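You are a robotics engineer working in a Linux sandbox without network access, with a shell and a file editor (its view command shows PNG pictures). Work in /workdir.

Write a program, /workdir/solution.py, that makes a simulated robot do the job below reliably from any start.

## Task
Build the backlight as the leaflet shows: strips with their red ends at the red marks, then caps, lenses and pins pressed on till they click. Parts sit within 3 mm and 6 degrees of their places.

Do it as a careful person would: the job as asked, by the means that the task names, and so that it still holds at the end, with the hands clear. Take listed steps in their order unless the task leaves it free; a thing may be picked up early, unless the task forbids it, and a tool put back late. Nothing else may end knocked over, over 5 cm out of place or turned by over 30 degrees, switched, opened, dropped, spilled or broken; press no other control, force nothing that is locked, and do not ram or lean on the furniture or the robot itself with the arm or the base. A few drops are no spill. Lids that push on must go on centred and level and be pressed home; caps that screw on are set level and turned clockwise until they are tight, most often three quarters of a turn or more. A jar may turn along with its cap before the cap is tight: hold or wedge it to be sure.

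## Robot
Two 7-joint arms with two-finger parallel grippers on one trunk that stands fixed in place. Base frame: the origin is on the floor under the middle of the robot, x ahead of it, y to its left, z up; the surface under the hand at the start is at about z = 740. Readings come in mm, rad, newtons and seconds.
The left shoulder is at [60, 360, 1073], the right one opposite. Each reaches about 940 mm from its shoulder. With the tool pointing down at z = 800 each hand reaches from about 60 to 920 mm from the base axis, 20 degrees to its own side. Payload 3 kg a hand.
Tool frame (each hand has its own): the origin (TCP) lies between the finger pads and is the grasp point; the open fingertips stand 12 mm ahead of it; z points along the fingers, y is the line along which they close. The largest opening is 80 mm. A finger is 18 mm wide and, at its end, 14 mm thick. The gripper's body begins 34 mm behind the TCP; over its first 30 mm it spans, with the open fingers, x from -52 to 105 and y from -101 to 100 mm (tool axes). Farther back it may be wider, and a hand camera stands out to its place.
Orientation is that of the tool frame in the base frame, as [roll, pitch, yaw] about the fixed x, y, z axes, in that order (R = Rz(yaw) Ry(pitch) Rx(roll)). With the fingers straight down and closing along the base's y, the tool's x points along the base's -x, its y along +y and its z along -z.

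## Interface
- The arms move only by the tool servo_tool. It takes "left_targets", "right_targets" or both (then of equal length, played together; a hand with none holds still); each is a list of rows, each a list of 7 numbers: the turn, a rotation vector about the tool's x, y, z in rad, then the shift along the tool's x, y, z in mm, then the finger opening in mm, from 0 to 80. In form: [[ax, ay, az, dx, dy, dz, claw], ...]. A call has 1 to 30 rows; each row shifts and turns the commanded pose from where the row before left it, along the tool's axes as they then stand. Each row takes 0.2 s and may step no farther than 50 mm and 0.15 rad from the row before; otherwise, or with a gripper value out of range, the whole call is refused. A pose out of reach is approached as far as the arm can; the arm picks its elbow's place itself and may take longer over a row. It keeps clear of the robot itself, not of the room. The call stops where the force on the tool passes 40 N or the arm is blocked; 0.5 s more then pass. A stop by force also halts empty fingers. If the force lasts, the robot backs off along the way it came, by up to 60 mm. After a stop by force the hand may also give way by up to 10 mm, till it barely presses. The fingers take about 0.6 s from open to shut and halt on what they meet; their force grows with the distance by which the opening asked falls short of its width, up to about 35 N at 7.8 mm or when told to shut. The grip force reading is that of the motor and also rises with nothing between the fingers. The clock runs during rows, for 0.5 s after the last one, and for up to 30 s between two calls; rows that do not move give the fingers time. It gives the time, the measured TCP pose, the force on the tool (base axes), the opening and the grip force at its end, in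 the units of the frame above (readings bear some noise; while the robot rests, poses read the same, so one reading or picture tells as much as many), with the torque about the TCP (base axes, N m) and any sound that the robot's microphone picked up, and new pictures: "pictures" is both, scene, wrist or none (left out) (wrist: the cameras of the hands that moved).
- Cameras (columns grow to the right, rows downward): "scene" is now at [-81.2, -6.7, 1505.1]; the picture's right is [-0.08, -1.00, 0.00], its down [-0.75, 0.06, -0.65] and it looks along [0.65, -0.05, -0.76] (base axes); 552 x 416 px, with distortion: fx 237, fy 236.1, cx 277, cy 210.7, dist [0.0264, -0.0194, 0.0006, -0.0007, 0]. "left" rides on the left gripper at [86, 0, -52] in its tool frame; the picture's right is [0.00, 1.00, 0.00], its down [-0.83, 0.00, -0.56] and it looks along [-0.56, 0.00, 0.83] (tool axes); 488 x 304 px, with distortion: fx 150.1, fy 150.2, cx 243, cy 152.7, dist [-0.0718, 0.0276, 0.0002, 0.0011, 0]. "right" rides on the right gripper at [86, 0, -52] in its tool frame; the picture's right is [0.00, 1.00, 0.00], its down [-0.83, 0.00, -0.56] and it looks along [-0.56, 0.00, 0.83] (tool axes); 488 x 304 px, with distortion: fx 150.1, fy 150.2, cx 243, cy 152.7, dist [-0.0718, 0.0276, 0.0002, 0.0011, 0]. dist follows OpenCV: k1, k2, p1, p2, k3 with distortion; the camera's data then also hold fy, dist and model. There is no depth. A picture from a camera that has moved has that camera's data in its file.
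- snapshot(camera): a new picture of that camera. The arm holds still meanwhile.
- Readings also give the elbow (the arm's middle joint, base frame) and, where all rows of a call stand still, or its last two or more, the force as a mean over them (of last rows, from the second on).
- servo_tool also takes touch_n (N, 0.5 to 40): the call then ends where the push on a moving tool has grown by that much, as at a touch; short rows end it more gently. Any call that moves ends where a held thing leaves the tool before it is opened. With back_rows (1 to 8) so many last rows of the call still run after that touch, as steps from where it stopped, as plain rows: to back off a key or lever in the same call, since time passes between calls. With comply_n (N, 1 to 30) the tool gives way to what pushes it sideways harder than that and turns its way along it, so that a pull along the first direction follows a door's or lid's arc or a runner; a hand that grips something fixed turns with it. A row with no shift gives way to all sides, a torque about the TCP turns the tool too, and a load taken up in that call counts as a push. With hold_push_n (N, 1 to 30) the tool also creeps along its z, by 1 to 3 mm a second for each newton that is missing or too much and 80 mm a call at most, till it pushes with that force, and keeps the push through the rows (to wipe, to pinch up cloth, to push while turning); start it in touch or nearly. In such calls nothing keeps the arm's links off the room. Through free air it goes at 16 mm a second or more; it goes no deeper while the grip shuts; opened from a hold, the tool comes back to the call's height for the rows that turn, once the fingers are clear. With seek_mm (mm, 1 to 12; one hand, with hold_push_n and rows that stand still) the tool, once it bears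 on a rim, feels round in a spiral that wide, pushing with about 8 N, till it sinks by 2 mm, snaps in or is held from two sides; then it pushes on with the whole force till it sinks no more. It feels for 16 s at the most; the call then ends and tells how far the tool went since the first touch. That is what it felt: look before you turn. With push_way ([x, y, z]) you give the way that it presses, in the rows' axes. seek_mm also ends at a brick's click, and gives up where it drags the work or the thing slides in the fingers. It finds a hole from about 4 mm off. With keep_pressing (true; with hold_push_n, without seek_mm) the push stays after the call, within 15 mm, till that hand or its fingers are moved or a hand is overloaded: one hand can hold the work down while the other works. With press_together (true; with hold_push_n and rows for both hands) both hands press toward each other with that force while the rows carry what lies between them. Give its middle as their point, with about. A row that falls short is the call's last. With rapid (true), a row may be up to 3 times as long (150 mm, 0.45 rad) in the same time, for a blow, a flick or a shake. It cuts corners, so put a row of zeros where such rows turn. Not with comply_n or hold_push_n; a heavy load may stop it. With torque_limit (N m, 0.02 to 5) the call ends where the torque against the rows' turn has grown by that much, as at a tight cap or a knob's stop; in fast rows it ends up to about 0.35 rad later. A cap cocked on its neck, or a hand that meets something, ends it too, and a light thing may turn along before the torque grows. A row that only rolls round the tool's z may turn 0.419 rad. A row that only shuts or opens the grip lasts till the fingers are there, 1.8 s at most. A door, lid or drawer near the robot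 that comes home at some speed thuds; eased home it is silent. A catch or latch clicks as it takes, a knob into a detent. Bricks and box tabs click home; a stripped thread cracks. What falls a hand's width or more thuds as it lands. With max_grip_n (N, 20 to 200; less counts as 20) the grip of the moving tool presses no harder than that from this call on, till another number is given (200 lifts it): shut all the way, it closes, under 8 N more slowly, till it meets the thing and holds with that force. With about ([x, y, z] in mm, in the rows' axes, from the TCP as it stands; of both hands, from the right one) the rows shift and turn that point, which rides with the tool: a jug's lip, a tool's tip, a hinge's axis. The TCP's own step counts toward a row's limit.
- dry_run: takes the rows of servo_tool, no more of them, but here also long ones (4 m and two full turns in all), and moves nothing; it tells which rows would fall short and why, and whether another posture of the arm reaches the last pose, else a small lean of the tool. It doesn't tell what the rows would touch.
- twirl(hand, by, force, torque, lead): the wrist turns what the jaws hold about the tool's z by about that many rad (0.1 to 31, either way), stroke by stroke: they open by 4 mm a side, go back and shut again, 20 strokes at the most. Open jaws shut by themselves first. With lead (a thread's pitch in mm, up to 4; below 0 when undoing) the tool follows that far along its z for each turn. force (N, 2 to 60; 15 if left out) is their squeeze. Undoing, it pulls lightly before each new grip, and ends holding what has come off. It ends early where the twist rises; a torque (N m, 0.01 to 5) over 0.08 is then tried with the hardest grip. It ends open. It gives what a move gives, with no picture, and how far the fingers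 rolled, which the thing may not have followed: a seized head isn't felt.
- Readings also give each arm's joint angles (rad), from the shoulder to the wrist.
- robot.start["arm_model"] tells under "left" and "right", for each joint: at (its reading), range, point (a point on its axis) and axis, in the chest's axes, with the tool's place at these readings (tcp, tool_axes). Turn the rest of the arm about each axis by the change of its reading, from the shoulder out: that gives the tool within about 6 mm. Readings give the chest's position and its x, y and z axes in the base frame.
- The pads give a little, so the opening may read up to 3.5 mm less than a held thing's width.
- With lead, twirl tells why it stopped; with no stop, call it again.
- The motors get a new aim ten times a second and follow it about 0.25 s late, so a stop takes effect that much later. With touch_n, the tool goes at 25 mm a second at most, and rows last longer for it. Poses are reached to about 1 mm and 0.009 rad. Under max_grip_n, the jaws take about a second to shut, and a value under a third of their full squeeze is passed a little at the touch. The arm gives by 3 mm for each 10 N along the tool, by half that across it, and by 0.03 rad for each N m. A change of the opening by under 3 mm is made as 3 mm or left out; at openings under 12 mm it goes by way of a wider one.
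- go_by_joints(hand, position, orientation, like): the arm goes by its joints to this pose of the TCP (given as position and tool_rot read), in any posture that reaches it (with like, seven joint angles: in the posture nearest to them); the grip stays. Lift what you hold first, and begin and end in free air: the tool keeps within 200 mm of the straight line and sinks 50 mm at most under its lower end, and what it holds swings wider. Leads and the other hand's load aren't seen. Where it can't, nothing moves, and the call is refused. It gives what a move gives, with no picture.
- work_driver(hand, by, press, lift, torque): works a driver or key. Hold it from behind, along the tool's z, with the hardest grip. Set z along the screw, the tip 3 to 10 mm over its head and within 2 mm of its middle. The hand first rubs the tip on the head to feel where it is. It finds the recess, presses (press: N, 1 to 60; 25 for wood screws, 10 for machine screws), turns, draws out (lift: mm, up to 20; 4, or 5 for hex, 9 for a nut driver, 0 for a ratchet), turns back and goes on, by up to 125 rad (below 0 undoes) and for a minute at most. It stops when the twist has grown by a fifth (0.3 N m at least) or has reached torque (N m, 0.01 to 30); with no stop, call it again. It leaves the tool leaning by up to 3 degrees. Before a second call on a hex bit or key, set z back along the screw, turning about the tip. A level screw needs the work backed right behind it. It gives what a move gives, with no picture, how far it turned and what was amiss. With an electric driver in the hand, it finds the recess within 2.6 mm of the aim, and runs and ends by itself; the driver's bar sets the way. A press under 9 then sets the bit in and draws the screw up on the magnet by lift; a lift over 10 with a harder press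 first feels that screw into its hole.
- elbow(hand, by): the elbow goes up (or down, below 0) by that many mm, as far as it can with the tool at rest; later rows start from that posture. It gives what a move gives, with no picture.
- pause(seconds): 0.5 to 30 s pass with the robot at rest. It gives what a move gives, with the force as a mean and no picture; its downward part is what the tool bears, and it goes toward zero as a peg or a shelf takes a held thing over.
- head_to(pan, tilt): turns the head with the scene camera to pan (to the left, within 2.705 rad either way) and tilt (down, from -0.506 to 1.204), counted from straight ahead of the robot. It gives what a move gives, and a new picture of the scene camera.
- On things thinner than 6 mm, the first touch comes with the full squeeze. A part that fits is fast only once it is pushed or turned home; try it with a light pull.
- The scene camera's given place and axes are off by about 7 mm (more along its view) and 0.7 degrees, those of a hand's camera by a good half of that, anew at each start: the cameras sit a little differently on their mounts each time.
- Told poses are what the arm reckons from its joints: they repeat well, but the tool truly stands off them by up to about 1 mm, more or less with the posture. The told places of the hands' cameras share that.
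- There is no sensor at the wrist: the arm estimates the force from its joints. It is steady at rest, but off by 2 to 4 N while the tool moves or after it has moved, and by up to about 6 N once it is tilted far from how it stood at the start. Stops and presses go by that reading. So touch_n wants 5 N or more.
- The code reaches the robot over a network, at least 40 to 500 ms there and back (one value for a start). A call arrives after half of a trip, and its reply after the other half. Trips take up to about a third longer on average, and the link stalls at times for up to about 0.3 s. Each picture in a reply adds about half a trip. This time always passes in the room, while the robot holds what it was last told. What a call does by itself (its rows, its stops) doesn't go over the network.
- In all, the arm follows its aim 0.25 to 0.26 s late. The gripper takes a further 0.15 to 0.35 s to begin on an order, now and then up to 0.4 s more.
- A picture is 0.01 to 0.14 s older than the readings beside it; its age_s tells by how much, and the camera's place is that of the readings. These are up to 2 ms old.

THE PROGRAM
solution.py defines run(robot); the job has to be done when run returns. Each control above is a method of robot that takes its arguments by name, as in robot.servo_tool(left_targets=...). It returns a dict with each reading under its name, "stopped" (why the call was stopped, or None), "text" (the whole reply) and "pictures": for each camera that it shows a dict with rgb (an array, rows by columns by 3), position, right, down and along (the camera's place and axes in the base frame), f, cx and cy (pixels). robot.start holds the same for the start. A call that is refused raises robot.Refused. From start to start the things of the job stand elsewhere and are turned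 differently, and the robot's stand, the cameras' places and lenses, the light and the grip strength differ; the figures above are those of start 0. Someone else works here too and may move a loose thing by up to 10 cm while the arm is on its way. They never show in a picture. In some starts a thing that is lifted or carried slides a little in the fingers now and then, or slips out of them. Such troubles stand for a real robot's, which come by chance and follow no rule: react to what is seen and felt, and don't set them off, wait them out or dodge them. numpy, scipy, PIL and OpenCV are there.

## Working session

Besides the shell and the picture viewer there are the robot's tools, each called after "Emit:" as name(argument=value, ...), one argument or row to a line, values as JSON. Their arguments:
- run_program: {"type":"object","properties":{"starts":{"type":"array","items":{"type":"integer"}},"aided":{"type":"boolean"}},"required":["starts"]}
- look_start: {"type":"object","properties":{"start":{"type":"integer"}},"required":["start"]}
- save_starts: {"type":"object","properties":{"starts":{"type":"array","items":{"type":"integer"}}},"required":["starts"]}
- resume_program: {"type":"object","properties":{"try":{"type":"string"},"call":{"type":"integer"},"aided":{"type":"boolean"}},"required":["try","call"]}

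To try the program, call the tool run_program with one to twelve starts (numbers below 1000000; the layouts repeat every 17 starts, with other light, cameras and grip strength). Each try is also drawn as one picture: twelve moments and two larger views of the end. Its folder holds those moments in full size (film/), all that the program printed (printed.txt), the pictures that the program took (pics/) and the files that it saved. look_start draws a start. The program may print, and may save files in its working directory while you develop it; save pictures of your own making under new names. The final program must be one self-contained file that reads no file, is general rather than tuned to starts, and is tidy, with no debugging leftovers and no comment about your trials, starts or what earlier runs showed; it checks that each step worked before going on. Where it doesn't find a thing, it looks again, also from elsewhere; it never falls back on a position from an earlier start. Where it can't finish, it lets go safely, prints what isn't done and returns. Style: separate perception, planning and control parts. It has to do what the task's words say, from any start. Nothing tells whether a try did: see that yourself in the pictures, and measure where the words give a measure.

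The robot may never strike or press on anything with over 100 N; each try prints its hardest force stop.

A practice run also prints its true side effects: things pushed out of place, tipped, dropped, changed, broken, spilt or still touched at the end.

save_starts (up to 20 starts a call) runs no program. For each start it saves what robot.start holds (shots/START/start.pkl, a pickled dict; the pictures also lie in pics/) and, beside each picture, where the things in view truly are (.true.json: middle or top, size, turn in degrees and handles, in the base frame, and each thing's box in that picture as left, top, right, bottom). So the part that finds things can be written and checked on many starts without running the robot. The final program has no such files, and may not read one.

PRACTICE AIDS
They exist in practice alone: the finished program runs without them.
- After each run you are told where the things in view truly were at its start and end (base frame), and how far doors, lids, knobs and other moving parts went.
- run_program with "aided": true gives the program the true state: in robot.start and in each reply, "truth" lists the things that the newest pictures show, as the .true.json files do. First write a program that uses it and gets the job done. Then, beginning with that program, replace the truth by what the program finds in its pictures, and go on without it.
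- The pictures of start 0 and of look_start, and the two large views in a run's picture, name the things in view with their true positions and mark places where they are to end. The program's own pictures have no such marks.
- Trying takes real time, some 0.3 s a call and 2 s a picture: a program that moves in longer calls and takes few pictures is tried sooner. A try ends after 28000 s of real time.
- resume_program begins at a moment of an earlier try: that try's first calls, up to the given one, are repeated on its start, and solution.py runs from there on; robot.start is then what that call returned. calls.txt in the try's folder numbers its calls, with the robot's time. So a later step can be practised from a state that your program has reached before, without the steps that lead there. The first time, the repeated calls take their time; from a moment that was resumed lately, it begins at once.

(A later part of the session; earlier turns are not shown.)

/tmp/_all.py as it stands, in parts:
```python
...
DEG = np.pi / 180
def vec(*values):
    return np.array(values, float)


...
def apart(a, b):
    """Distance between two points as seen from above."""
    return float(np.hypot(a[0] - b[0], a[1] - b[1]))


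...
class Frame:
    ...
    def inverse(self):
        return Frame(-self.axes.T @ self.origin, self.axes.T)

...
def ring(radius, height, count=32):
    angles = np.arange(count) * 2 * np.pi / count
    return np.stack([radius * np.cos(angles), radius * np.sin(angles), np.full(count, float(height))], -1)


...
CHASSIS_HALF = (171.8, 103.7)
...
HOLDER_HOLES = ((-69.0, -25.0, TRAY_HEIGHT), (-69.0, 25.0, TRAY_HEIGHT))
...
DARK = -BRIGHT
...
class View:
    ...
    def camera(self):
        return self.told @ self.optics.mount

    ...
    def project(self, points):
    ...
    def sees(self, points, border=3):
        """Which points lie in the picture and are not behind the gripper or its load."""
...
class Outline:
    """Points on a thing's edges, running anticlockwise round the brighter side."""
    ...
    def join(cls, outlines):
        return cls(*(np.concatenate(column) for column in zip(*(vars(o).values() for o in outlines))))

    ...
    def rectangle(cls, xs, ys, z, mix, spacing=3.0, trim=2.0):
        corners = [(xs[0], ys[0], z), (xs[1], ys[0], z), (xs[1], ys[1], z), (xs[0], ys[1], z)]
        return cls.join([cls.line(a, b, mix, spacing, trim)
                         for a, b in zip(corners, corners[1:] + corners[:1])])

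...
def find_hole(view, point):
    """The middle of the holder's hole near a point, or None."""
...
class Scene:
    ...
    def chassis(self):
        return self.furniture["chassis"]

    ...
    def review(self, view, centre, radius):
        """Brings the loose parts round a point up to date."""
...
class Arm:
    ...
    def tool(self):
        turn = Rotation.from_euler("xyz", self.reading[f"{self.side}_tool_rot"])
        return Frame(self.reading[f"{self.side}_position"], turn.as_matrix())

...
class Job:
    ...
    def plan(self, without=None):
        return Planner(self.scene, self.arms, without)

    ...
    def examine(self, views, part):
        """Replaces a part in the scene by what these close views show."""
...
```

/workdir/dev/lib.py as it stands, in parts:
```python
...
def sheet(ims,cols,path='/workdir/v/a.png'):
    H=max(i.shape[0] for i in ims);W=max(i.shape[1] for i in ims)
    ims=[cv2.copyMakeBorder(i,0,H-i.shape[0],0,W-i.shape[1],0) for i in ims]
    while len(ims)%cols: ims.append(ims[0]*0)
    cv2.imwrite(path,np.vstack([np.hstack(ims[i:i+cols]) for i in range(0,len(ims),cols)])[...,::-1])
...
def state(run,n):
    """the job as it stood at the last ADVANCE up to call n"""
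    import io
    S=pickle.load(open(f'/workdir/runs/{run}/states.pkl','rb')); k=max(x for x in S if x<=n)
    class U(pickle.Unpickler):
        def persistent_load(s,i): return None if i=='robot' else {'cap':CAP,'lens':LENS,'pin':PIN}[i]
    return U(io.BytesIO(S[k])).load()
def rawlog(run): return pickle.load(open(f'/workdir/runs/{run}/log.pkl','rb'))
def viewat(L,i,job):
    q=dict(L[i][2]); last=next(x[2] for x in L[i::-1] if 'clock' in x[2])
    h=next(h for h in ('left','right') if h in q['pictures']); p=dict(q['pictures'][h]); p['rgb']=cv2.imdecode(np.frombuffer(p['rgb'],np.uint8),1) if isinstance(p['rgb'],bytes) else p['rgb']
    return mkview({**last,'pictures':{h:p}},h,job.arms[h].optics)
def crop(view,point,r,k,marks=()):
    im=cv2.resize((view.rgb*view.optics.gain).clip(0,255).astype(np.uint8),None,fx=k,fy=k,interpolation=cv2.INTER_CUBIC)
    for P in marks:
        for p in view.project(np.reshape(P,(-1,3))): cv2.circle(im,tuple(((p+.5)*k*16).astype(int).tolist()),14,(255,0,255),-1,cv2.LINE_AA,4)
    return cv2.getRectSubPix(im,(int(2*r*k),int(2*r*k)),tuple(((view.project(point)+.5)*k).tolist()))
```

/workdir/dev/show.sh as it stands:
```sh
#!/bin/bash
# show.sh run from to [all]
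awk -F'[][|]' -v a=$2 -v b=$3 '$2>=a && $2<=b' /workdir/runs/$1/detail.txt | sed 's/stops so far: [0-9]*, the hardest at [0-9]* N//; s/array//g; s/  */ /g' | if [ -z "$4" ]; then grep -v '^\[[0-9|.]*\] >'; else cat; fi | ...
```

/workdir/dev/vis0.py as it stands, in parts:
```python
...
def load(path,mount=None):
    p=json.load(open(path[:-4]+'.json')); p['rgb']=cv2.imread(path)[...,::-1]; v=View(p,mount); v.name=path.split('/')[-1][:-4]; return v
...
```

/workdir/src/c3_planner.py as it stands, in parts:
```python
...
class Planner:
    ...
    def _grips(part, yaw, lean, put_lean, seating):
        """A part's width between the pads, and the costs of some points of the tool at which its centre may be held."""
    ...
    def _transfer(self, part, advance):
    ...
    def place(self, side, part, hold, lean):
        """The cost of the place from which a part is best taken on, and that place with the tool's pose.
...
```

```bash
cd /workdir; cat > /tmp/m1.py <<'E'
import sys; sys.path.insert(0,'/workdir/dev')
from lib import *
for s in (17,18,19,24,26,30):
    for j,m in enumerate(pickle.load(open(f'/workdir/runs/016_start{s}/maps.pkl','rb'))):
        d=np.array(m['data']); print('==',s,j,m['side'],'yaw',round(m['put'].yaw/DEG),'grip',m['grip'],m['pics'])
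        for y in (-1.8,-.9,0,.9,1.8):
            r=d[:35][abs(d[:35,1]-y)<.01]; r=r[np.argsort(r[:,0])]
            print(f'{y:5}',' '.join(f'{a[4]:.1f}' for a in r),'  |',' '.join(f'{a[7]:2.0f}' for a in r),'  | x',' '.join(f'{a[2]:4.1f}' for a in r),' | y',' '.join(f'{a[3]:4.1f}' for a in r))
        print('  fine',d[39,:2] if len(d)>39 else '',' '.join(f'{a[4]:.1f}' for a in d[35:]))
E
python3 /tmp/m1.py; grep -hE "BEST|PRESS (20|45)|RESULT" runs/016_*/detail.txt | cut -c1-150
```

```text
== 17 0 left yaw -105 grip [0.24 0.   9.71] [31, 32, 79]
 -1.8 4.5 4.6 4.8 4.8 4.6 4.7 4.5   |  6  6  5  7  6  6  7   | x -3.0 -2.1 -0.9 -0.3  0.9  1.6  2.3  | y -0.3 -1.0 -1.1 -1.5 -1.1 -0.9 -1.0
 -0.9 5.0 4.8 5.0 5.2 4.9 5.3 4.9   |  5  5  5  4  5  5  6   | x -2.8 -2.4 -1.0  0.0  0.7  1.8  2.9  | y  0.7 -0.2 -0.4  0.1 -0.4 -0.0 -0.7
    0 6.4 6.4 5.6 5.6 5.8 5.6 5.4   |  5  5  3  4  4  4  3   | x -2.4 -1.2 -0.4 -0.3  1.0  2.2  3.2  | y  0.8  0.5  0.5  0.6  0.8  0.9  1.0
  0.9 5.1 5.3 5.0 5.2 5.4 5.2 5.5   |  3  3  3  3  3  3  4   | x -1.8 -1.4 -0.2  0.5  1.5  1.7  3.3  | y  1.2  1.3  1.1  1.3  1.0  1.9  1.0
  1.8 4.9 4.6 4.9 4.8 4.9 5.4 5.2   |  5  5  5  5  5  5  5   | x -2.1 -1.3 -0.1  0.5  1.3  3.0  3.0  | y  2.2  2.5  1.8  2.0  2.1  2.8  2.7
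  fine [-2.7 -1.8] 4.5 4.6 4.6 4.5 4.5 4.0 3.9 3.9 3.8 6.0
== 17 1 left yaw -150 grip [0.16 0.   9.62] [110, 111, 158]
 -1.8 4.9 4.9 4.8 4.9 4.7 4.6 4.6   |  8  9  9 10 11 11 10   | x -3.0 -2.8 -1.9 -0.6  0.2  0.9  2.0  | y -1.0 -2.1 -1.9 -1.8 -1.7 -1.6 -1.6
 -0.9 5.2 4.9 5.1 5.1 5.1 5.1 4.7   |  6  7  6  5  7  7  7   | x -3.0 -2.6 -1.9 -0.7  0.5  1.5  2.5  | y -0.2 -0.8 -0.9 -0.7 -0.9 -1.1 -0.8
    0 6.2 5.7 5.4 5.8 5.6 5.6 5.4   |  5  2  5  6  5  7  5   | x -2.7 -1.9 -1.3 -0.3  0.5  0.9  2.7  | y  0.3  0.4  0.1  0.4  0.5  0.1 -0.1
  0.9 5.2 5.2 4.9 5.2 5.3 5.2 5.3   |  6  5  5  5  6  6  7   | x -2.5 -1.4 -0.9 -0.1  0.1  2.3  2.4  | y  1.6  1.3  1.3  1.4  1.2  0.9  1.0
  1.8 4.9 5.0 5.0 5.1 5.0 4.9 5.1   |  9  8  8  7  8  7  8   | x -2.6 -1.4 -0.9  0.3  1.3  2.3  2.7  | y  2.1  2.2  2.1  1.9  2.4  2.3  1.8
  fine [ 1.8 -1.8] 4.5 4.5 4.4 4.3 4.4 4.4 4.5 4.5 4.5 5.6
== 18 0 left yaw -105 grip [0.16 0.   9.68] [31, 32, 79]
 -1.8 5.0 4.9 5.0 4.9 4.9 3.9 3.7   |  8  9  9  9  9  8  8   | x -2.4 -2.3 -0.9  0.1  0.1  1.3  1.8  | y -1.6 -1.6 -2.1 -1.7 -1.7 -1.3 -1.6
 -0.9 4.8 4.6 4.7 4.5 4.7 4.6 4.7   |  6  7  7  6  7  8  7   | x -2.9 -2.6 -1.4 -0.3  0.6  1.0  2.3  | y -0.3 -1.1 -0.8 -1.2 -0.9 -0.6 -1.3
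    0 6.4 6.5 5.6 5.7 5.2 5.1 5.3   |  7  6  5  5  6  6  4   | x -3.1 -1.8 -0.9 -0.6  0.9  1.5  2.7  | y  0.2 -0.1 -0.2  0.1 -0.1 -0.1  0.2
  0.9 5.0 4.9 4.8 5.1 4.6 5.4 5.4   |  7  5  7  6  5  4  5   | x -2.5 -2.1 -0.9  0.4  0.8  1.9  2.6  | y  1.0  0.9  0.9  0.4  0.6  0.5  0.6
  1.8 5.1 5.2 5.2 5.1 5.2 5.4 5.3   |  9  9 10 10 10 11  8   | x -3.2 -2.2 -1.4 -0.4  0.7  1.3  2.6  | y  1.7  1.8  1.8  1.0  1.3  1.8  1.7
  fine [ 2.7 -1.8] 3.5 3.6 3.5 3.6 3.6 3.4 3.6 3.6 3.7 4.9
== 18 1 left yaw -165 grip [-0.66  0.    9.16] [116, 117, 164]
 -1.8 5.7 5.6 5.6 5.5 5.7 5.5 5.5   | 10 11 10 12 10 13 13   | x -2.7 -2.2 -1.8 -0.2  0.7  1.4  2.6  | y -0.7 -1.9 -2.2 -1.8 -2.2 -2.2 -2.1
 -0.9 5.1 5.0 5.8 5.9 5.9 6.0 5.7   |  6  6  8  8  9  8  7   | x -2.1 -2.0 -0.9 -0.5  1.0  1.5  2.8  | y -0.5 -0.6 -0.8 -1.0 -1.1 -1.2 -1.0
    0 6.5 6.4 6.4 5.9 6.0 6.1 5.7   |  6  6  5  6  6  6  6   | x -2.5 -1.4 -0.6  0.5  0.7  1.7  2.6  | y  0.2 -0.1 -0.3 -0.6  0.1  0.0 -0.0
  0.9 5.4 5.3 5.7 5.7 5.8 5.6 5.7   |  6  6  5  5  6  5  5   | x -2.4 -1.2 -0.4  0.8  1.1  2.1  2.9  | y  1.3  1.0  1.1  1.1  1.4  0.8  0.4
  1.8 5.6 5.9 5.5 5.6 6.0 6.0 5.6   | 10  9  9  8  8  8  9   | x -2.0 -1.3  0.0  0.5  1.9  2.5  3.0  | y  1.7  2.1  1.8  2.0  2.3  2.4  2.0
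  fine [-1.8 -0.9] 5.4 5.4 5.3 5.3 5.3 5.3 5.3 5.3 5.2 5.8
== 19 0 left yaw -90 grip [-0.44  0.    9.73] [143, 144, 191]
 -1.8 5.1 4.9 5.0 5.1 4.8 4.8 5.2   |  8  9  8  9  9  9  8   | x -3.4 -2.4 -1.1 -0.1  0.8  1.9  2.8  | y -1.4 -1.9 -1.9 -1.6 -2.1 -1.8 -1.6
 -0.9 5.3 5.3 5.5 5.4 5.0 5.3 5.5   |  7  8  8  8  8  7  7   | x -2.4 -2.4 -0.4 -0.2  1.2  1.8  2.6  | y -0.4 -0.6 -0.3 -1.3 -0.7 -1.3 -0.8
    0 6.5 5.9 5.7 6.1 5.8 5.7 5.6   |  6  5  5  5  6  5  6   | x -2.4 -1.0 -1.2  0.2  0.7  1.8  2.9  | y  0.1  0.1 -0.4 -0.0  0.1  0.1  0.1
  0.9 5.4 5.3 5.6 5.6 5.4 5.6 5.7   |  7  8  5  6  6  5  5   | x -2.2 -1.2 -0.1  0.4  2.3  2.9  3.1  | y  0.1 -0.0  0.3  0.4 -0.0  0.3  0.3
  1.8 5.1 5.2 5.0 5.4 5.2 5.4 5.4   |  9  8  7  7  7  7  7   | x -2.0 -1.1 -0.5  0.8  1.8  2.8  3.3  | y  1.4  1.5  1.6  1.4  1.3  1.3  1.3
  fine [ 0.9 -1.8] 5.0 4.9 4.8 4.7 4.8 4.8 4.8 4.8 4.8 5.8
== 24 0 left yaw -180 grip [0.33 0.   8.91] [31, 32, 80]
 -1.8 3.8 3.8 3.7 3.4 3.1 3.0 3.1   |  4  6  6  5  5  5  6   | x -3.1 -2.4 -1.1 -0.3  0.5  0.9  2.1  | y -1.9 -1.5 -1.7 -1.0 -1.5 -1.8 -1.5
 -0.9 5.0 4.1 4.2 4.5 4.4 4.6 4.4   |  5  4  3  3  4  6  6   | x -3.5 -2.3 -1.5 -0.6 -0.0  1.7  2.3  | y -0.9  0.3  0.2 -0.7 -0.8 -0.6 -0.4
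    0 6.0 6.0 5.8 5.7 4.7 5.1 5.1   |  5  7  5  4  4  4  2   | x -3.8 -2.6 -1.5 -0.9  0.2  1.6  2.7  | y  0.7  0.6  0.4  0.2  0.1 -0.0  0.2
  0.9 4.1 4.4 4.4 4.6 4.5 4.6 5.0   |  2  0  3  4  4  3  2   | x -3.3 -2.3 -0.8 -0.2  0.3  1.5  2.7  | y  1.5  1.6  1.2  1.2  1.1  1.5  1.0
  1.8 3.0 2.7 3.2 3.5 3.9 4.3 4.4   |  4  3  5  3  3  5  5   | x -3.8 -2.6 -1.5 -1.0  0.1  1.2  2.0  | y  2.3  2.3  2.2  2.2  2.1  2.1  1.8
  fine [-1.8  1.8] 2.2 2.1 2.0 1.6 1.5 1.5 1.5 1.5 1.5 3.8
== 26 0 left yaw -120 grip [ 0.58  0.   10.49] [31, 32, 79]
 -1.8 4.1 3.5 3.6 3.7 3.6 3.7 3.5   |  6  6  6  6  7  6  7   | x -2.7 -2.1 -0.9  0.2  1.5  1.8  2.6  | y -0.4 -1.9 -1.3 -1.5 -1.5 -1.3 -1.9
 -0.9 4.0 3.9 4.1 4.5 3.9 4.0 4.0   |  4  4  5  5  5  6  5   | x -2.7 -1.9 -0.3 -0.3  1.0  1.7  2.5  | y -0.4 -0.7 -0.8 -0.8 -0.3 -1.1 -0.6
    0 4.6 4.5 4.4 4.1 4.3 4.5 4.4   |  2  3  2  4  4  3  3   | x -2.2 -0.3 -0.9  0.4  1.8  2.4  3.1  | y  0.3 -0.0 -0.1 -0.3  0.4 -0.4  0.3
  0.9 3.9 4.2 4.2 4.2 4.1 4.4 4.3   |  5  5  5  5  3  3  4   | x -2.4 -1.2 -1.2  0.7  1.3  2.2  2.9  | y  1.3  1.1  1.1  0.7  1.0  0.9  1.3
  1.8 3.9 3.9 4.1 4.1 4.1 4.2 4.0   |  6  7  4  5  5  5  6   | x -1.5 -1.2 -0.2  0.8  1.2  2.9  3.3  | y  1.9  2.5  1.9  1.8  2.0  2.0  1.7
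  fine [-1.8 -1.8] 3.7 3.7 3.7 3.6 3.5 3.2 3.1 3.1 2.9 5.1
== 30 0 left yaw -90 grip [0.43 0.   9.92] [44, 45, 92]
 -1.8 5.0 4.8 4.7 4.8 5.1 4.7 4.9   | 10 10  9 10 10  9 10   | x -3.0 -1.8 -0.8 -0.1  1.0  2.1  2.5  | y -0.4 -1.3 -1.2 -1.9 -1.5 -1.1 -1.6
 -0.9 5.1 5.2 5.2 5.3 5.3 5.0 5.1   |  7  7  7  9  9  6  8   | x -2.3 -2.0 -0.6 -0.1  1.1  1.9  3.0  | y  0.3 -0.4 -0.1 -1.1 -0.9 -0.8 -0.3
    0 6.1 5.8 5.4 5.7 5.7 5.4 5.4   |  8  6  5  6  5  6  6   | x -2.7 -0.9 -1.1 -0.0  1.2  2.2  3.2  | y -0.1  0.3  0.3  0.2  0.3  0.1  0.1
  0.9 5.2 5.3 5.3 5.4 5.5 5.3 5.5   |  7  7  5  6  6  6  6   | x -2.3 -1.1 -0.1  0.8  1.1  2.2  3.7  | y  1.0  0.8  0.7  1.3  1.4  1.2  1.1
  1.8 5.1 5.1 5.0 5.2 5.2 5.2 5.1   | 10  8  7  8  9  8  7   | x -1.8 -1.2 -0.5  0.6  1.4  2.9  3.5  | y  1.7  1.5  1.8  1.7  1.5  1.5  1.6
  fine [-0.9 -1.8] 4.7 4.6 4.5 4.5 4.5 4.5 4.5 4.5 4.5 6.0
== 30 1 left yaw -30 grip [ 0.29  0.   10.29] [148, 149, 196]
 -1.8 5.8 5.6 5.5 5.6 5.4 5.5 5.2   |  9  8  8  7  9  9 12   | x -2.2 -1.3 -0.7  0.3  1.2  1.9  2.9  | y -0.7 -1.8 -1.8 -1.7 -1.5 -1.5 -1.8
 -0.9 5.8 5.8 5.9 5.7 5.9 5.8 5.6   |  6  7  7  8  8  8  9   | x -2.6 -1.5 -0.4  0.9  0.9  2.0  2.8  | y  0.6 -0.8 -0.8 -0.6 -0.6 -0.8 -0.7
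    0 6.4 6.4 6.3 6.1 5.7 5.8 6.1   |  5  5  7  6  7  7  8   | x -2.1 -0.3 -0.4  0.4  1.4  1.4  3.3  | y  0.4 -0.1 -0.2  0.0  0.4  0.4 -0.0
  0.9 5.7 6.0 6.1 6.3 5.9 5.9 5.6   |  7  9  8  6  5  6  7   | x -1.7 -1.3  0.1  1.2  1.7  1.9  2.9  | y  1.1  1.3  0.9  1.0  1.1  1.1  0.4
  1.8 5.6 5.6 5.7 5.7 5.6 5.9 5.9   |  9 10  9  8  7  8  7   | x -2.0 -1.4 -0.0  0.5  1.6  2.6  3.3  | y  2.0  2.2  1.9  1.7  2.0  2.2  1.3
  fine [ 2.7 -1.8] 5.2 5.2 5.0 5.1 5.1 5.0 5.0 5.0 5.0 6.6
[80|231.5] BEST [-2.2 -1.4 -2.2 -0.2  6.  -3.8 -1.8  3.5]
[85|236.4]   PRESS 20 8/7@6.0 10/5@6.0 14/5@6.0 18/7@6.0 21/6@6.0 xy [0.3 2.3] op 11.6
[92|246.6]   PRESS 45 1/1@-2.3 1/1@-4.6 xy [ 0.1 -0.3] op 9.2
[94|249.6] !! RESULT pin False
[159|394.0] BEST [ 1.4 -1.8  0.4 -0.3  5.6 -0.2 -1.9  3.9]
[165|400.0]   PRESS 20 7/2@5.2 10/2@4.7 12/3@4.4 17/5@4.0 18/3@3.2 22/4@2.7 xy [-0.4  0.2] op 11.6
[179|417.7]   PRESS 45 5/2@4.4 9/2@4.3 13/3@4.2 17/4@4.2 21/6@4.1 24/5@3.8 27/6@3.5 26/4@1.0! xy [-0.   0.6] op 9.2
[181|420.9] !! RESULT pin True
[80|229.9] BEST [ 3.2 -1.8  3.1 -1.9  4.9 -0.5  1.   3.8]
[86|235.3]   PRESS 20 7/1@4.1 9/2@3.7 12/1@3.1 16/2@1.9 19/2@1.4 20/3@1.1 xy [-2.7 -2.5] op 11.5
[98|250.0]   PRESS 45 4/1@3.7 8/3@3.6 11/1@3.6 15/3@3.4 19/5@3.2 17/3@1.1! xy [ 0.3 -0.3] op 9.4
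[100|253.0] !! RESULT pin True
[165|390.8] BEST [-1.4 -0.4 -0.3 -1.   5.8  2.1  1.6  7.2]
[169|394.4]   PRESS 20 11/3@5.5 14/2@5.1 17/3@3.9 21/5@3.4 xy [-0.2  1. ] op 11.5
[181|409.1]   PRESS 45 6/1@4.0 11/3@4.0 15/3@3.7 19/3@3.7 23/5@3.3 3/0@1.0!# xy [-1.5 -0.1] op 9.2
[183|411.7] !! RESULT pin True
[192|457.7] BEST [ 0.4 -1.8  0.7 -1.5  5.8 -1.  -0.3  5.9]
[198|462.7]   PRESS 20 9/2@5.2 12/2@4.9 13/0@4.4 15/0@3.4 18/2@3.3 22/3@3.1 xy [-1.6 -1. ] op 11.6
[211|477.1]   PRESS 45 5/2@4.5 8/4@4.3 11/2@4.2 14/5@3.9 17/5@3.6 18/5@3.3 19/3@0.5! xy [1.3 1.1] op 9.7
[213|480.0] !! RESULT pin True
[81|216.7] BEST [-1.8  1.8 -3.1  2.9  3.8  0.7  0.9  0.3]
[88|222.0]   PRESS 20 1/1@2.1 2/3@1.3 7/1@0.9 11/2@0.8 15/3@0.6 16/1@-0.7 17/2@-1.2 xy [ 4.3 -2.9] op 11.9
[100|235.4]   PRESS 45 2/0@0.6 2/0@-0.5 4/2@-2.3 7/1@-2.8 10/3@-3.0 13/2@-3.3 xy [ 1.5 -0.2] op 8.6
[102|238.0] !! RESULT pin False
[80|218.4] BEST [-1.4 -1.4 -1.7 -2.3  5.1 -0.4 -0.8  5.1]
[85|222.7]   PRESS 20 11/4@5.1 13/3@5.1 17/4@5.1 19/3@5.1 23/5@5.0 xy [-1.1  2.6] op 11.5
[92|231.9]   PRESS 45 1/1@-1.6 2/1@-3.6 xy [-0.1 -0.4] op 8.8
[94|234.6] !! RESULT pin False
[93|254.5] BEST [-0.4 -2.2 -0.1 -1.3  6.  -0.3 -2.4  5.7]
[99|259.4]   PRESS 20 9/4@5.3 11/3@4.9 14/3@4.6 16/4@3.7 18/4@3.4 21/5@2.7 xy [-1.5  0.2] op 11.7
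[112|273.9]   PRESS 45 5/2@4.0 8/4@3.9 12/4@3.8 16/5@3.8 19/5@3.7 23/7@3.5 21/7@0.5! xy [-0.3  1.5] op 9.4
[114|276.7] !! RESULT pin True
[197|462.7] BEST [ 3.2 -2.2  4.3 -1.6  6.6 -1.6 -0.   3.7]
[202|466.8]   PRESS 20 7/2@6.6 11/2@6.6 15/4@6.6 18/4@6.6 22/6@6.6 xy [ 2.8 -3.5] op 11.3
[209|475.9]   PRESS 45 1/3@-1.8 3/1@-3.6 xy [-0.9  0.2] op 8.6
[211|478.6] !! RESULT pin False
```

```bash
cd /workdir; dev/show.sh 016_start19 20 145 | grep -v "chassis\|ADVANCE" | cut -c1-135; cat > /tmp/p2.py <<'E'
import sys; sys.path.insert(0,'/workdir/dev')
from lib import *
import re
ims=[]
for run,n in (('015_start28',191),('015_start28',283),('015_start31',195),('016_start19',None),('015_start17',262),('015_start20',176)):
    L=rawlog(run); D=open(f'/workdir/runs/{run}/detail.txt').read()
    if n is None: n=int(re.search(r'\[(\d+)\|[\d.]+\] +lower \w+ \(\d+,\d+,76\S+ y\S+ l(41|40|-50)\)',D)[1])
    job=state(run,n); i=next(i for i in range(n,0,-1) if L[i][2]['pictures']); v=viewat(L,i,job)
    holes=job.scene.furniture['holder'](HOLDER_HOLES); h=min(holes,key=lambda h:np.linalg.norm(v.project(h)-v.centre)); f=find_hole(v,h)
    print(run,n,i,h,f)
    ims.append(np.hstack([crop(v,v.tool(vec(0,0,14)),25,5),crop(v,h,25,5,[f+ring(3,0,8)] if f is not None else [])]))
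sheet(ims,2)
E
python3 /tmp/p2.py
```

```text
[26|93.2] SURVEY 740.3 {'cha': (694, -14, 89), 'lea': (860, -104, -2), 'hol': (678, 270, 0), 'boa': (662, -397, 177), 'rac': (673, -252
[28|129.6] examine 2 pin[539. 212.1 746.8] t90 y177 q [0.91, 0.87] T pin d[-3. -0.1 -0.8] t90 y177.0
[28|129.6] INSPECT left pin[539. 212.1 746.8] t90 y177 T pin d[-3. -0.1 -0.8] t90 y177.0
[34|153.1] examine 2 pin[538.8 210.9 747.4] t80 y177 q [0.92, 0.92] T pin d[-2.8 1.1 -1.4] t90 y177.0
[35|156.1] examine 3 pin[539. 211.2 747.2] t85 y178 q [0.91, 0.93, 0.87] T pin d[-3. 0.8 -1.2] t90 y177.0
[36|159.2] lower right (529,212,756.5 y177 l-40) over -0.1 xy [-0.4 0.6] yaw -0.27 F [-1.8 1.6 1.3] 
[37|160.7] grip 11.1 [ 1.9 0. 13.6] put lean 40
[42|174.7] lower right (602,245,768.0 y0 l40) over 6.8 xy [ 0.7 -0. ] yaw -0.19 F [-0.8 2.7 0.7] touch 
[44|176.3] PRESS 5 4/2@6.7 8/1@6.5 xy [0.7 0.4] op 11.1
[48|181.8] lower right (603,245,768.0 y0 l40) over 3.0 xy [ 0.3 -0.1] yaw -0.13 F [-0.7 -0.1 2.5] touch 
[49|182.7] PRESS 5 6/2@2.9 xy [ 0.3 -0. ] op 11.1
[53|187.9] lower right (600,245,768.0 y0 l40) over 6.6 xy [0.5 0.4] yaw -0.26 F [-0.2 0.4 0.2] touch 
[55|189.6] PRESS 5 3/1@6.6 7/2@6.5 xy [0.9 0.7] op 11.1
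[59|194.8] lower right (602,246,768.0 y0 l40) over 6.0 xy [0.1 0.4] yaw 0.38 F [-0.8 1.3 -0.6] touch 
[61|196.5] PRESS 5 3/1@5.9 5/2@5.9 xy [0.2 0.6] op 11.1
[65|201.9] lower right (602,243,768.0 y0 l40) over 6.0 xy [0.4 0.7] yaw -0.15 F [0.1 1.5 0.3] touch 
[67|203.6] PRESS 5 4/1@5.9 7/1@5.9 xy [0.1 0.7] op 11.1
[71|209.2] lower right (604,245,768.0 y0 l40) over 3.2 xy [-0.4 0.4] yaw -0.15 F [-0.5 1.9 0.3] touch 
[73|210.9] PRESS 5 4/1@3.1 7/2@3.1 xy [0. 1.3] op 11.1
[77|216.1] lower right (599,245,768.0 y0 l40) over 6.5 xy [0.5 0.8] yaw -0.04 F [-0.9 1.6 -1.3] touch 
[79|217.8] PRESS 5 2/1@6.4 6/2@6.4 xy [0.6 0.9] op 11.1
[83|223.3] lower right (603,246,768.0 y0 l40) over 4.9 xy [0.7 0.7] yaw -0.04 F [-0.8 1.6 0.4] touch 
[85|225.0] PRESS 5 4/1@4.8 7/2@4.7 xy [0.6 0.5] op 11.1
[89|230.3] lower right (600,243,768.0 y0 l40) over 6.0 xy [-0.2 0.5] yaw 0.09 F [-1.3 1.7 0.3] touch 
[91|232.2] PRESS 5 4/2@6.0 6/2@6.0 xy [-0.1 0.8] op 11.1
[95|237.7] lower right (603,243,768.0 y0 l40) over 5.9 xy [0.3 0.9] yaw 0.23 F [-1.9 1.6 0.8] touch 
[97|239.4] PRESS 5 4/2@5.8 8/3@5.8 xy [0.4 1. ] op 11.1
[101|244.9] lower right (600,246,768.0 y0 l40) over 5.9 xy [0.5 1.2] yaw 0.23 F [-0.5 1.9 2. ] touch 
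[102|245.8] PRESS 5 5/1@5.8 xy [0.6 1.3] op 11.1
[107|258.8] lower right (529,212,756.5 y177 l-40) over -1.0 xy [ 0. -0.2] yaw 0.14 F [-0.6 0.9 0.7] 
[109|261.4] !! Trying again: the pin did not go into the holder.
[124|299.1] SURVEY 740.3 {'cha': (694, -14, 89), 'lea': (864, -100, -2), 'hol': (677, 272, -1), 'boa': (662, -397, -2), 'rac': (674, -2
[127|323.1] examine 2 pin[742.6 395.4 746.7] t90 y123 q [0.88, 0.82] T pin d[-0.6 2.6 -0.7] t90 y33.0
[127|323.1] INSPECT left pin[742.6 395.4 746.7] t90 y123 T pin d[-0.6 2.6 -0.7] t90 y33.0
[129|332.4] examine 3 pin[742.4 395.5 746.8] t90 y121 q [0.88, 0.83, 0.8] T lens d[-53.4 -37.5 -2.8] t0 y71.0
[130|335.5] lower left (738,403,756.3 y123 l-50) over 0.2 xy [ 0.3 -0.3] yaw -0.11 F [ 0.2 -1.5 -0.7] 
[131|336.9] grip 11.3 [-1.9 0. 12.8] put lean 40
[135|350.4] lower left (607,260,767.8 y-90 l40) over -0.7 xy [ 0.2 -0.2] yaw -0.28 F [ 0.9 0. -0.9] 
[137|353.1] SET DOWN
[139|358.3] INSPECT left pin[606.4 249.4 756.3] t0 y0 T lens d[47.6 23.6 -0.3] t0 y-91.0
[140|361.1] examine 2 pin[606.3 249.1 756.9] t0 y0 q [0.97, 0.92] T lens d[47.7 23.9 -0.9] t0 y-91.0
[141|363.6] lower left (606,249,766.4 y-90 l0) over 0.2 xy [0.5 0.4] yaw 0.01 F [-0.5 0.2 1.2] 
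[142|365.1] grip 11.6 [-0.4 0. 9.7] seating
015_start28 191 188 [673.44 168.45 752.2 ] [674.01 167.97 752.2 ]
015_start28 283 281 [671.13 222.14 752.2 ] [671.22 222.03 752.2 ]
015_start31 195 192 [709.09 246.47 751.8 ] [709.53 245.17 751.8 ]
016_start19 42 38 [609.13 245.16 752.3 ] [608.91 244.81 752.3 ]
015_start17 262 260 [608.91 295.65 752.7 ] [608.38 295.82 752.7 ]
015_start20 176 174 [609.72 346.47 752.3 ] [609.74 346.43 752.3 ]
```

View /workdir/v/a.png

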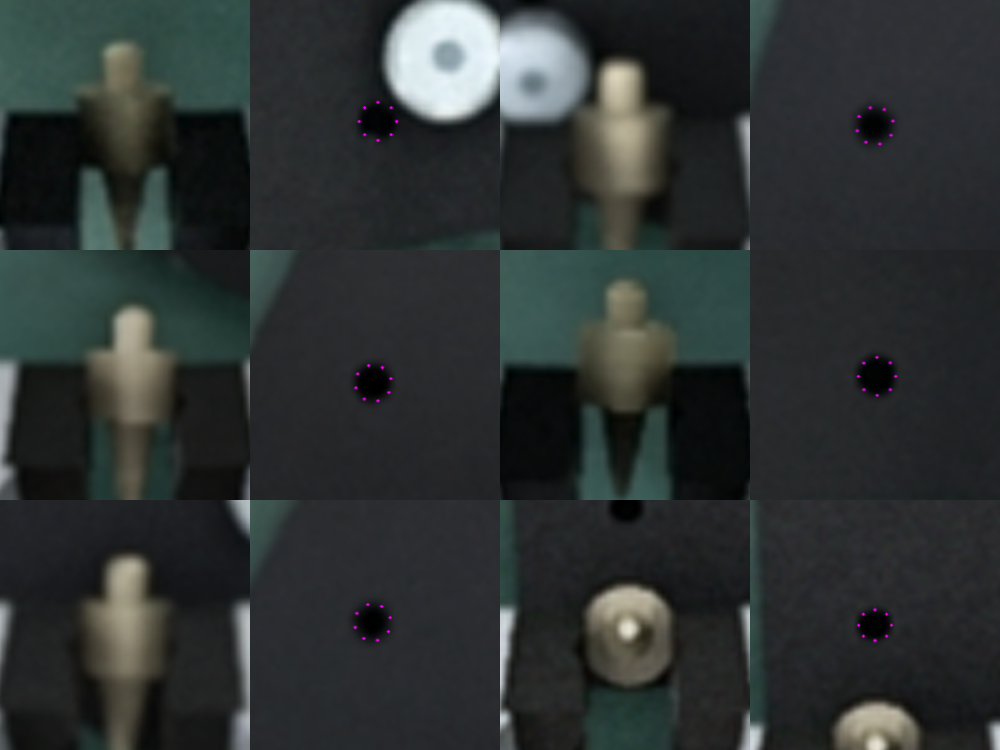

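```bash
cd /workdir; cat > /tmp/p3.py <<'E'
import sys; sys.path.insert(0,'/workdir/dev')
from lib import *
ims=[]
run='015_start23'; L=rawlog(run); job=state(run,236)
p=vec(610.8,343.1,747)
for i in (236,237):
    v=viewat(L,i,job); ims.append(crop(v,p,45,4,[job.scene.furniture['holder'](Outline.rectangle((-90,90),(-62.5,62.5),12,DARK).points)]))
print(job.scene.furniture['holder'].origin,job.scene.furniture['holder'].yaw/DEG,[(q.kind.name,q.centre.round(),round(q.tilt/DEG),round(q.yaw/DEG)) for q in job.scene.parts if apart(q.centre,p)<70])
run='016_start24'; L=rawlog(run); job=state(run,103); p=vec(618,274,748)
for i in range(103,len(L)):
    if L[i][2]['pictures']:
        v=viewat(L,i,job)
        if v.sees(p[None])[0] and len(ims)<3 and np.linalg.norm(v.camera.origin-p)<330: ims.append(crop(v,p,45,4)); print(i)
sheet(ims,3)
E
python3 /tmp/p3.py; dev/show.sh 016_start24 102 120 | cut -c1-150; grep -h "T pin.*t[1-7][0-9] " runs/01[1-6]*/detail.txt | cut -c1-120 | head -20
```

```text
[677.83 270.37 739.3 ] -0.13888830361696436 [('lens', array([621., 404., 743.]), 0, 0), ('pin', array([611., 343., 747.]), 75, 297)]
118
[102|238.0] !! RESULT pin False
[102|238.0] ADVANCE pin
[104|247.1] INSPECT right gone T cap d[ 65.2 -165.1 9. ] t0 y-92.0
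[104|247.1] ADVANCE pin
[105|249.9] INSPECT right gone T cap d[ 59.1 -95.4 8.8] t0 y-92.0
[105|249.9] ADVANCE pin
[108|255.5] INSPECT right gone T cap d[-15. -95.9 3.8] t0 y-92.0
[108|255.5] ADVANCE pin
[109|262.2] INSPECT right gone T cap d[-139.3 -202.3 -3.5] t0 y76.0
[109|262.2] ADVANCE pin
[112|276.1] INSPECT left gone T lens d[-237.4 -136.6 -4.4] t0 y-4.0
[112|276.1] ADVANCE pin
[114|281.7] INSPECT left gone T pin d[-131.8 -49.4 -15.3] t109 y-35.0
[114|281.7] ADVANCE pin
[115|283.8] INSPECT left gone T lens d[ 51.4 97.7 -21.3] t0 y-62.0
[115|283.8] ADVANCE pin
[116|286.3] INSPECT left lens[746.4 13.8 745. ] t0 y0 T lens d[ 1.6 1.2 -1. ] t0 y-62.0
[116|286.3] ADVANCE pin
[117|288.9] INSPECT left lens[683.8 91.3 745. ] t0 y0 T lens d[ 1.2 1.7 -1. ] t0 y-4.0
[117|288.9] ADVANCE pin
[118|291.4] INSPECT left lens[689.1 152.8 757. ] t0 y0 T lens d[ 0.9 1.2 -1. ] t0 y-92.0
[118|291.4] ADVANCE pin
[119|293.9] INSPECT left lens[638.4 208.6 757. ] t0 y0 T lens d[ 0.6 1.4 -1. ] t0 y156.0
[120|299.0] !! Not done: strip at (0, -60), strip at (0, 0), strip at (0, 60), cap at (-118, -60), cap at (135, -60), cap at (-118, 0), cap at (135, 0
[237|501.1]   examine 2 pin[610.8 343.1 747. ] t70 y-61 q [0.9, 0.87] T pin d[ 2.2 -2.1  2. ] t64 y89.0
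[237|501.1] INSPECT left pin[610.8 343.1 747. ] t70 y-61 T pin d[ 2.2 -2.1  2. ] t64 y89.0
```

View /workdir/v/a.png

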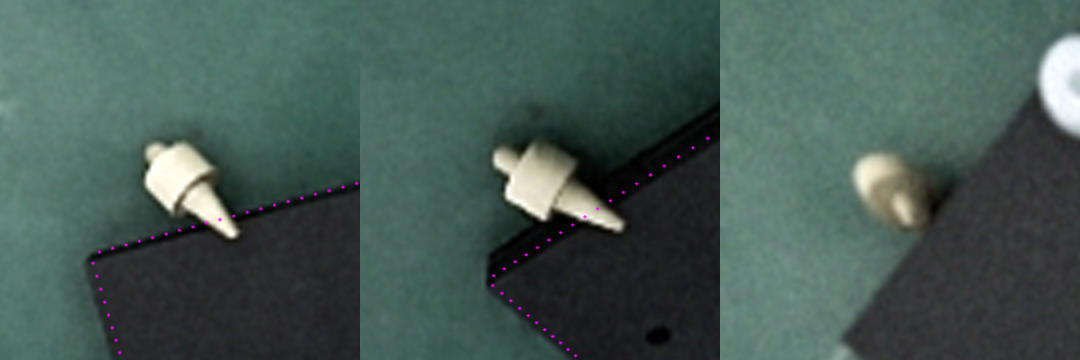

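```bash
cd /workdir; cat > /tmp/p4.py <<'E'
import sys; sys.path.insert(0,'/workdir/dev')
from lib import *
run='015_start23'; L=rawlog(run); job=state(run,236)
p=vec(610.8,343.1,747); sc=job.scene
V=[viewat(L,i,job) for i in (236,237)]
sc.review(V[0],p,50); part=min(sc.parts,key=lambda q:apart(q.centre,p)); part=job.examine(V,part)
print([(q.kind.name,q.centre.round(),round(q.tilt/DEG),round(q.yaw/DEG)) for q in sc.parts if apart(q.centre,p)<70], sc.furniture['holder'].origin)
pl=job.plan(part); t=time.time()
for adv in (True,False):
    c,tr=pl._transfer(part,adv); print(adv,c,tr and (tr.pick,tr.hold.origin,tr.opening),time.time()-t)
for yaw in (15,30,45): 
    print(yaw,pl._grips(part,part.yaw-yaw*DEG,0,0,False))
print(pl.place(tr.side,part,tr.hold,tr.put_lean) if tr else '')
E
python3 /tmp/p4.py
```

```text
[('lens', array([621., 404., 743.]), 0, 0), ('pin', array([611., 343., 747.]), 70, 299)] [677.83 270.37 739.3 ]
True inf None 0.22791790962219238
False inf None 1.53298020362854
15 (15, [(np.float64(0.05239173915889204), array([ 0., -0.,  7.])), (np.float64(1.9199362522961065), array([ 0., -0., 10.])), (np.float64(0.11989173915889204), array([-1.5, -0. ,  7. ])), (np.float64(1.9874362522961064), array([-1.5, -0. , 10. ])), (np.float64(0.15677746975830484), array([ 1.5, -0. ,  7. ])), (np.float64(1.9874362522961064), array([ 1.5, -0. , 10. ])), (np.float64(0.7329607266182888), array([-3. , -0. ,  7.5])), (np.float64(2.1899362522961066), array([-3., -0., 10.])), (np.float64(0.9414135541159472), array([ 3. , -0. ,  6.5])), (np.float64(2.1899362522961066), array([ 3., -0., 10.])), (np.float64(2.4129607266182886), array([-5. , -0. ,  7.5])), (np.float64(2.6699362522961065), array([-5., -0., 10.])), (np.float64(2.4129607266182886), array([ 5. , -0. ,  7.5])), (np.float64(2.7827650032243465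), array([ 5., -0.,  9.]))])
30 (16, [(np.float64(3.2755061743973886), array([ 7.  , -0.56,  7.5 ])), (np.float64(3.5288229710077035), array([ 7.  , -0.56,  9.  ]))])
45 (20, [])
```

```bash
cd /workdir; grep -h "" /dev/null; for f in runs/01[2356]*/detail.txt; do grep -H "Trying again" $f | grep -v "did not click" | sed 's/runs\///; s/\/detail.txt//; s/!! Trying again://' ; done | cut -c1-110; grep -c "grip " runs/013*/detail.txt | tr '\n' ' ' | sed 's/runs\/013_start//g; s/\/detail.txt//g'
```

```text
012_start0:[35|149.6]  the strip has shifted in the hand.
012_start0:[54|215.4]  the chassis is not where it was.
012_start0:[78|293.5]  the strip has shifted in the hand.
012_start0:[99|362.7]  the chassis is not where it was.
012_start0:[235|755.9]  a lens is not where it was.
012_start0:[359|1104.1]  a lens is not where it was.
012_start0:[398|1214.9]  a pin is not where it was.
012_start0:[446|1368.7]  a pin is not where it was.
012_start0:[494|1528.5]  the left arm finds no way.
012_start0:[514|1596.0]  the left arm did not arrive.
012_start0:[563|1758.1]  the left arm did not arrive.
012_start14:[33|139.1]  the strip has shifted in the hand.
012_start14:[51|192.7]  the right hand lost its load.
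012_start14:[75|261.4]  the strip has shifted in the hand.
012_start14:[108|355.8]  the strip has shifted in the hand.
012_start14:[124|389.6]  a strip can't be taken.
012_start14:[138|432.5]  a strip can't be taken.
012_start14:[154|503.0]  the chassis is not where it was.
012_start14:[171|560.2]  the chassis is not where it was.
012_start14:[191|627.4]  the strip has shifted in the hand.
012_start14:[211|687.8]  the chassis is not where it was.
012_start14:[228|749.0]  the chassis is not where it was.
012_start3:[33|143.2]  the strip has shifted in the hand.
012_start3:[64|237.5]  the strip has shifted in the hand.
012_start3:[92|317.6]  the strip has shifted in the hand.
012_start3:[116|392.8]  the strip has shifted in the hand.
012_start3:[138|467.3]  the strip has shifted in the hand.
012_start3:[160|541.5]  the strip has shifted in the hand.
012_start3:[182|613.0]  the strip has shifted in the hand.
012_start3:[200|674.0]  the right hand lost its load.
012_start3:[222|747.2]  the strip has shifted in the hand.
012_start6:[45|161.9]  the strip has shifted in the hand.
012_start6:[67|233.1]  the strip has shifted in the hand.
012_start6:[91|309.0]  the strip has shifted in the hand.
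012_start6:[113|378.3]  the strip has shifted in the hand.
012_start6:[133|442.1]  the right hand lost its load.
012_start6:[156|509.6]  the fingers did not find what was seen.
012_start6:[176|572.4]  the left hand lost its load.
012_start6:[194|629.0]  the left hand lost its load.
013_start18:[179|459.7]  the left hand lost its load.
013_start18:[343|852.3]  the left hand lost its load.
013_start20:[450|1160.0]  the left hand lost its load.
013_start20:[465|1210.0]  a lens is not where it was.
013_start21:[58|194.8]  the right hand lost its load.
013_start21:[95|288.7]  a cap can't be taken.
013_start21:[154|445.7]  the right hand lost its load.
013_start21:[194|556.4]  the right hand lost its load.
013_start21:[369|972.1]  the left hand lost its load.
013_start21:[455|1209.5]  the left hand lost its load.
013_start22:[187|471.9]  the left hand lost its load.
013_start23:[41|164.3]  the right hand lost its load.
013_start23:[70|250.7]  the right hand lost its load.
013_start23:[470|1206.7]  there is no place for the pin.
013_start24:[35|142.8]  no strip that can be taken is in sight.
013_start24:[212|553.0]  no loose cap is in sight.
013_start24:[277|721.2]  the right hand lost its load.
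013_start24:[480|1180.2]  the right hand lost its load.
013_start26:[178|444.2]  the left arm finds no way.
013_start28:[184|482.7]  the left arm finds no way.
013_start28:[196|521.5]  the left arm finds no way.
013_start28:[206|558.0]  the left arm finds no way.
013_start28:[277|762.4]  the left arm finds no way.
013_start30:[205|514.3]  the chassis is not where it was.
013_start31:[57|199.5]  the strip did not go over its studs.
013_start31:[76|261.2]  the strip did not go over its studs.
013_start31:[91|299.2]  the right hand lost its load.
015_start23:[237|501.1]  a pin can't be taken.
015_start24:[34|135.2]  the chassis is not where it was.
015_start24:[127|292.6]  a lens is not where it was.
015_start26:[30|125.8]  the chassis is not where it was.
015_start26:[33|130.5]  the right hand lost its load.
015_start28:[259|474.5]  the pin did not go into the holder.
015_start31:[212|425.5]  the left hand lost its load.
016_start19:[109|261.4]  the pin did not go into the holder.
016_start26:[162|389.0]  the left hand lost its load.
17:24 18:29 19:24 20:29 21:33 22:23 23:31 24:17 26:20 28:19 30:29 31:27 
```

```bash
cd /workdir; cat dev/xd.py; grep -n "GALLERY" runs/013_start2[268]/detail.txt | cut -c1-100; cat > /tmp/g1.py <<'E'
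import sys; sys.path.insert(0,'/workdir/dev')
from lib import *
ims=[]
for s,n in ((22,313),(26,262),(28,288)):
    run=f'013_start{s}'; L=rawlog(run); job=state(run,n)
    idx=[i for i in range(n-16,n+1) if L[i][2]['pictures']]; print(s,idx)
    T={}
    for i in idx:
        for t in L[i][2].get('truth') or []:
            if t['name'].split()[-1] in('lens','pin','cap'):
                c=job.scene.chassis.inverse()(t['centre'])
                if (abs(c[:2])<CHASSIS_HALF).all(): T[tuple(t['centre'])]=(t['name'].split()[-1],c.round().astype(int).tolist(),t['tilt'])
    print([t for t in T.values() if t[0]!='cap'])
    for i in (idx[-1],idx[-6]):
        v=viewat(L,i,job); ims.append((v.rgb*v.optics.gain).clip(0,255).astype(np.uint8))
sheet([cv2.resize(i,None,fx=1.4,fy=1.4,interpolation=cv2.INTER_CUBIC) for i in ims],2)
E
python3 /tmp/g1.py
```

```text
def scenario(rec,job):
    lay=_layout(rec); print('layout',lay); rng=np.random.default_rng(lay)
    if lay in (5,9,11):
        seat_part=Job.seat_part; count={}
        def gallery(s):
            for x,y,d,sl in ((0,0,260,0),(-90,0,200,0),(90,0,200,0),(-90,45,140,0),(90,45,140,0),(90,-45,140,0),(-90,-45,140,0),(0,0,170,25)):
                p=s.scene.chassis((x,y,FLOOR_HEIGHT))
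                with contextlib.suppress(Setback): s.look_at(s.nearest_arm(p),p,d,sl*DEG)
            print('GALLERY')
        def dropping(s,arm):
            k=arm.load.part.kind; count[k.name]=count.get(k.name,0)+1
            if k is CAP or (k is LENS and count['lens']<=3): return seat_part(s,arm)
            spot=s.scene.chassis((rng.uniform(-150,150),rng.uniform(-90,90),rng.uniform(50,70)))
            arm.travel(s.way(arm,Pose(spot,arm.reach.outward(spot))))
            arm.release(30); print('DROPPED',k.name)
            if k is LENS and count['lens']<9: s.scene.open_seats(LENS)
        Job.seat_part=dropping
        job.persevere(job.get_ready, lambda: all(arm.optics.calibrated for arm in job.arms.values()))
        if job.finish_stage(None) and job.finish_stage(CAP):
            job.persevere(lambda: job.advance(LENS),lambda: count.get('lens',0)>=9,5)
            job.persevere(lambda: job.advance(PIN),lambda: count.get('pin',0)>=2,3)
            gallery(job); job.take_stock()
    else: job.build()
runs/013_start22/detail.txt:227:[313|835.5] !! GALLERY
runs/013_start26/detail.txt:195:[262|668.6] !! GALLERY
runs/013_start28/detail.txt:333:[288|788.6] !! GALLERY
22 [302, 303, 304, 306, 308, 309, 310, 311, 312, 313]
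[('lens', [103, -20, 7], 0), ('lens', [151, 27, 7], 0), ('lens', [0, 0, 16], 0), ('lens', [0, 60, 16], 0), ('lens', [-28, -83, 7], 0), ('lens', [-80, 60, 16], 0), ('lens', [-20, 85, 7], 0), ('lens', [-65, -81, 7], 0)]
26 [246, 255, 256, 257, 258, 259, 260, 261, 262]
[('lens', [-158, 59, 10], 159), ('lens', [81, 59, 17], 0), ('lens', [84, -33, 8], 0), ('lens', [1, 59, 17], 0), ('lens', [83, 39, 8], 0), ('lens', [0, 0, 17], 0), ('pin', [-61, 43, 18], 0), ('lens', [103, 90, 8], 180), ('lens', [-22, -3, 17], 0)]
28 [272, 274, 275, 281, 282, 283, 284, 285, 286, 287, 288]
[('pin', [135, 38, 10], 90), ('lens', [79, -60, 17], 0), ('lens', [36, -15, 13], 83), ('lens', [-1, 1, 17], 0), ('lens', [88, 30, 8], 0), ('lens', [57, -25, 8], 0), ('lens', [-1, -60, 17], 0)]
```

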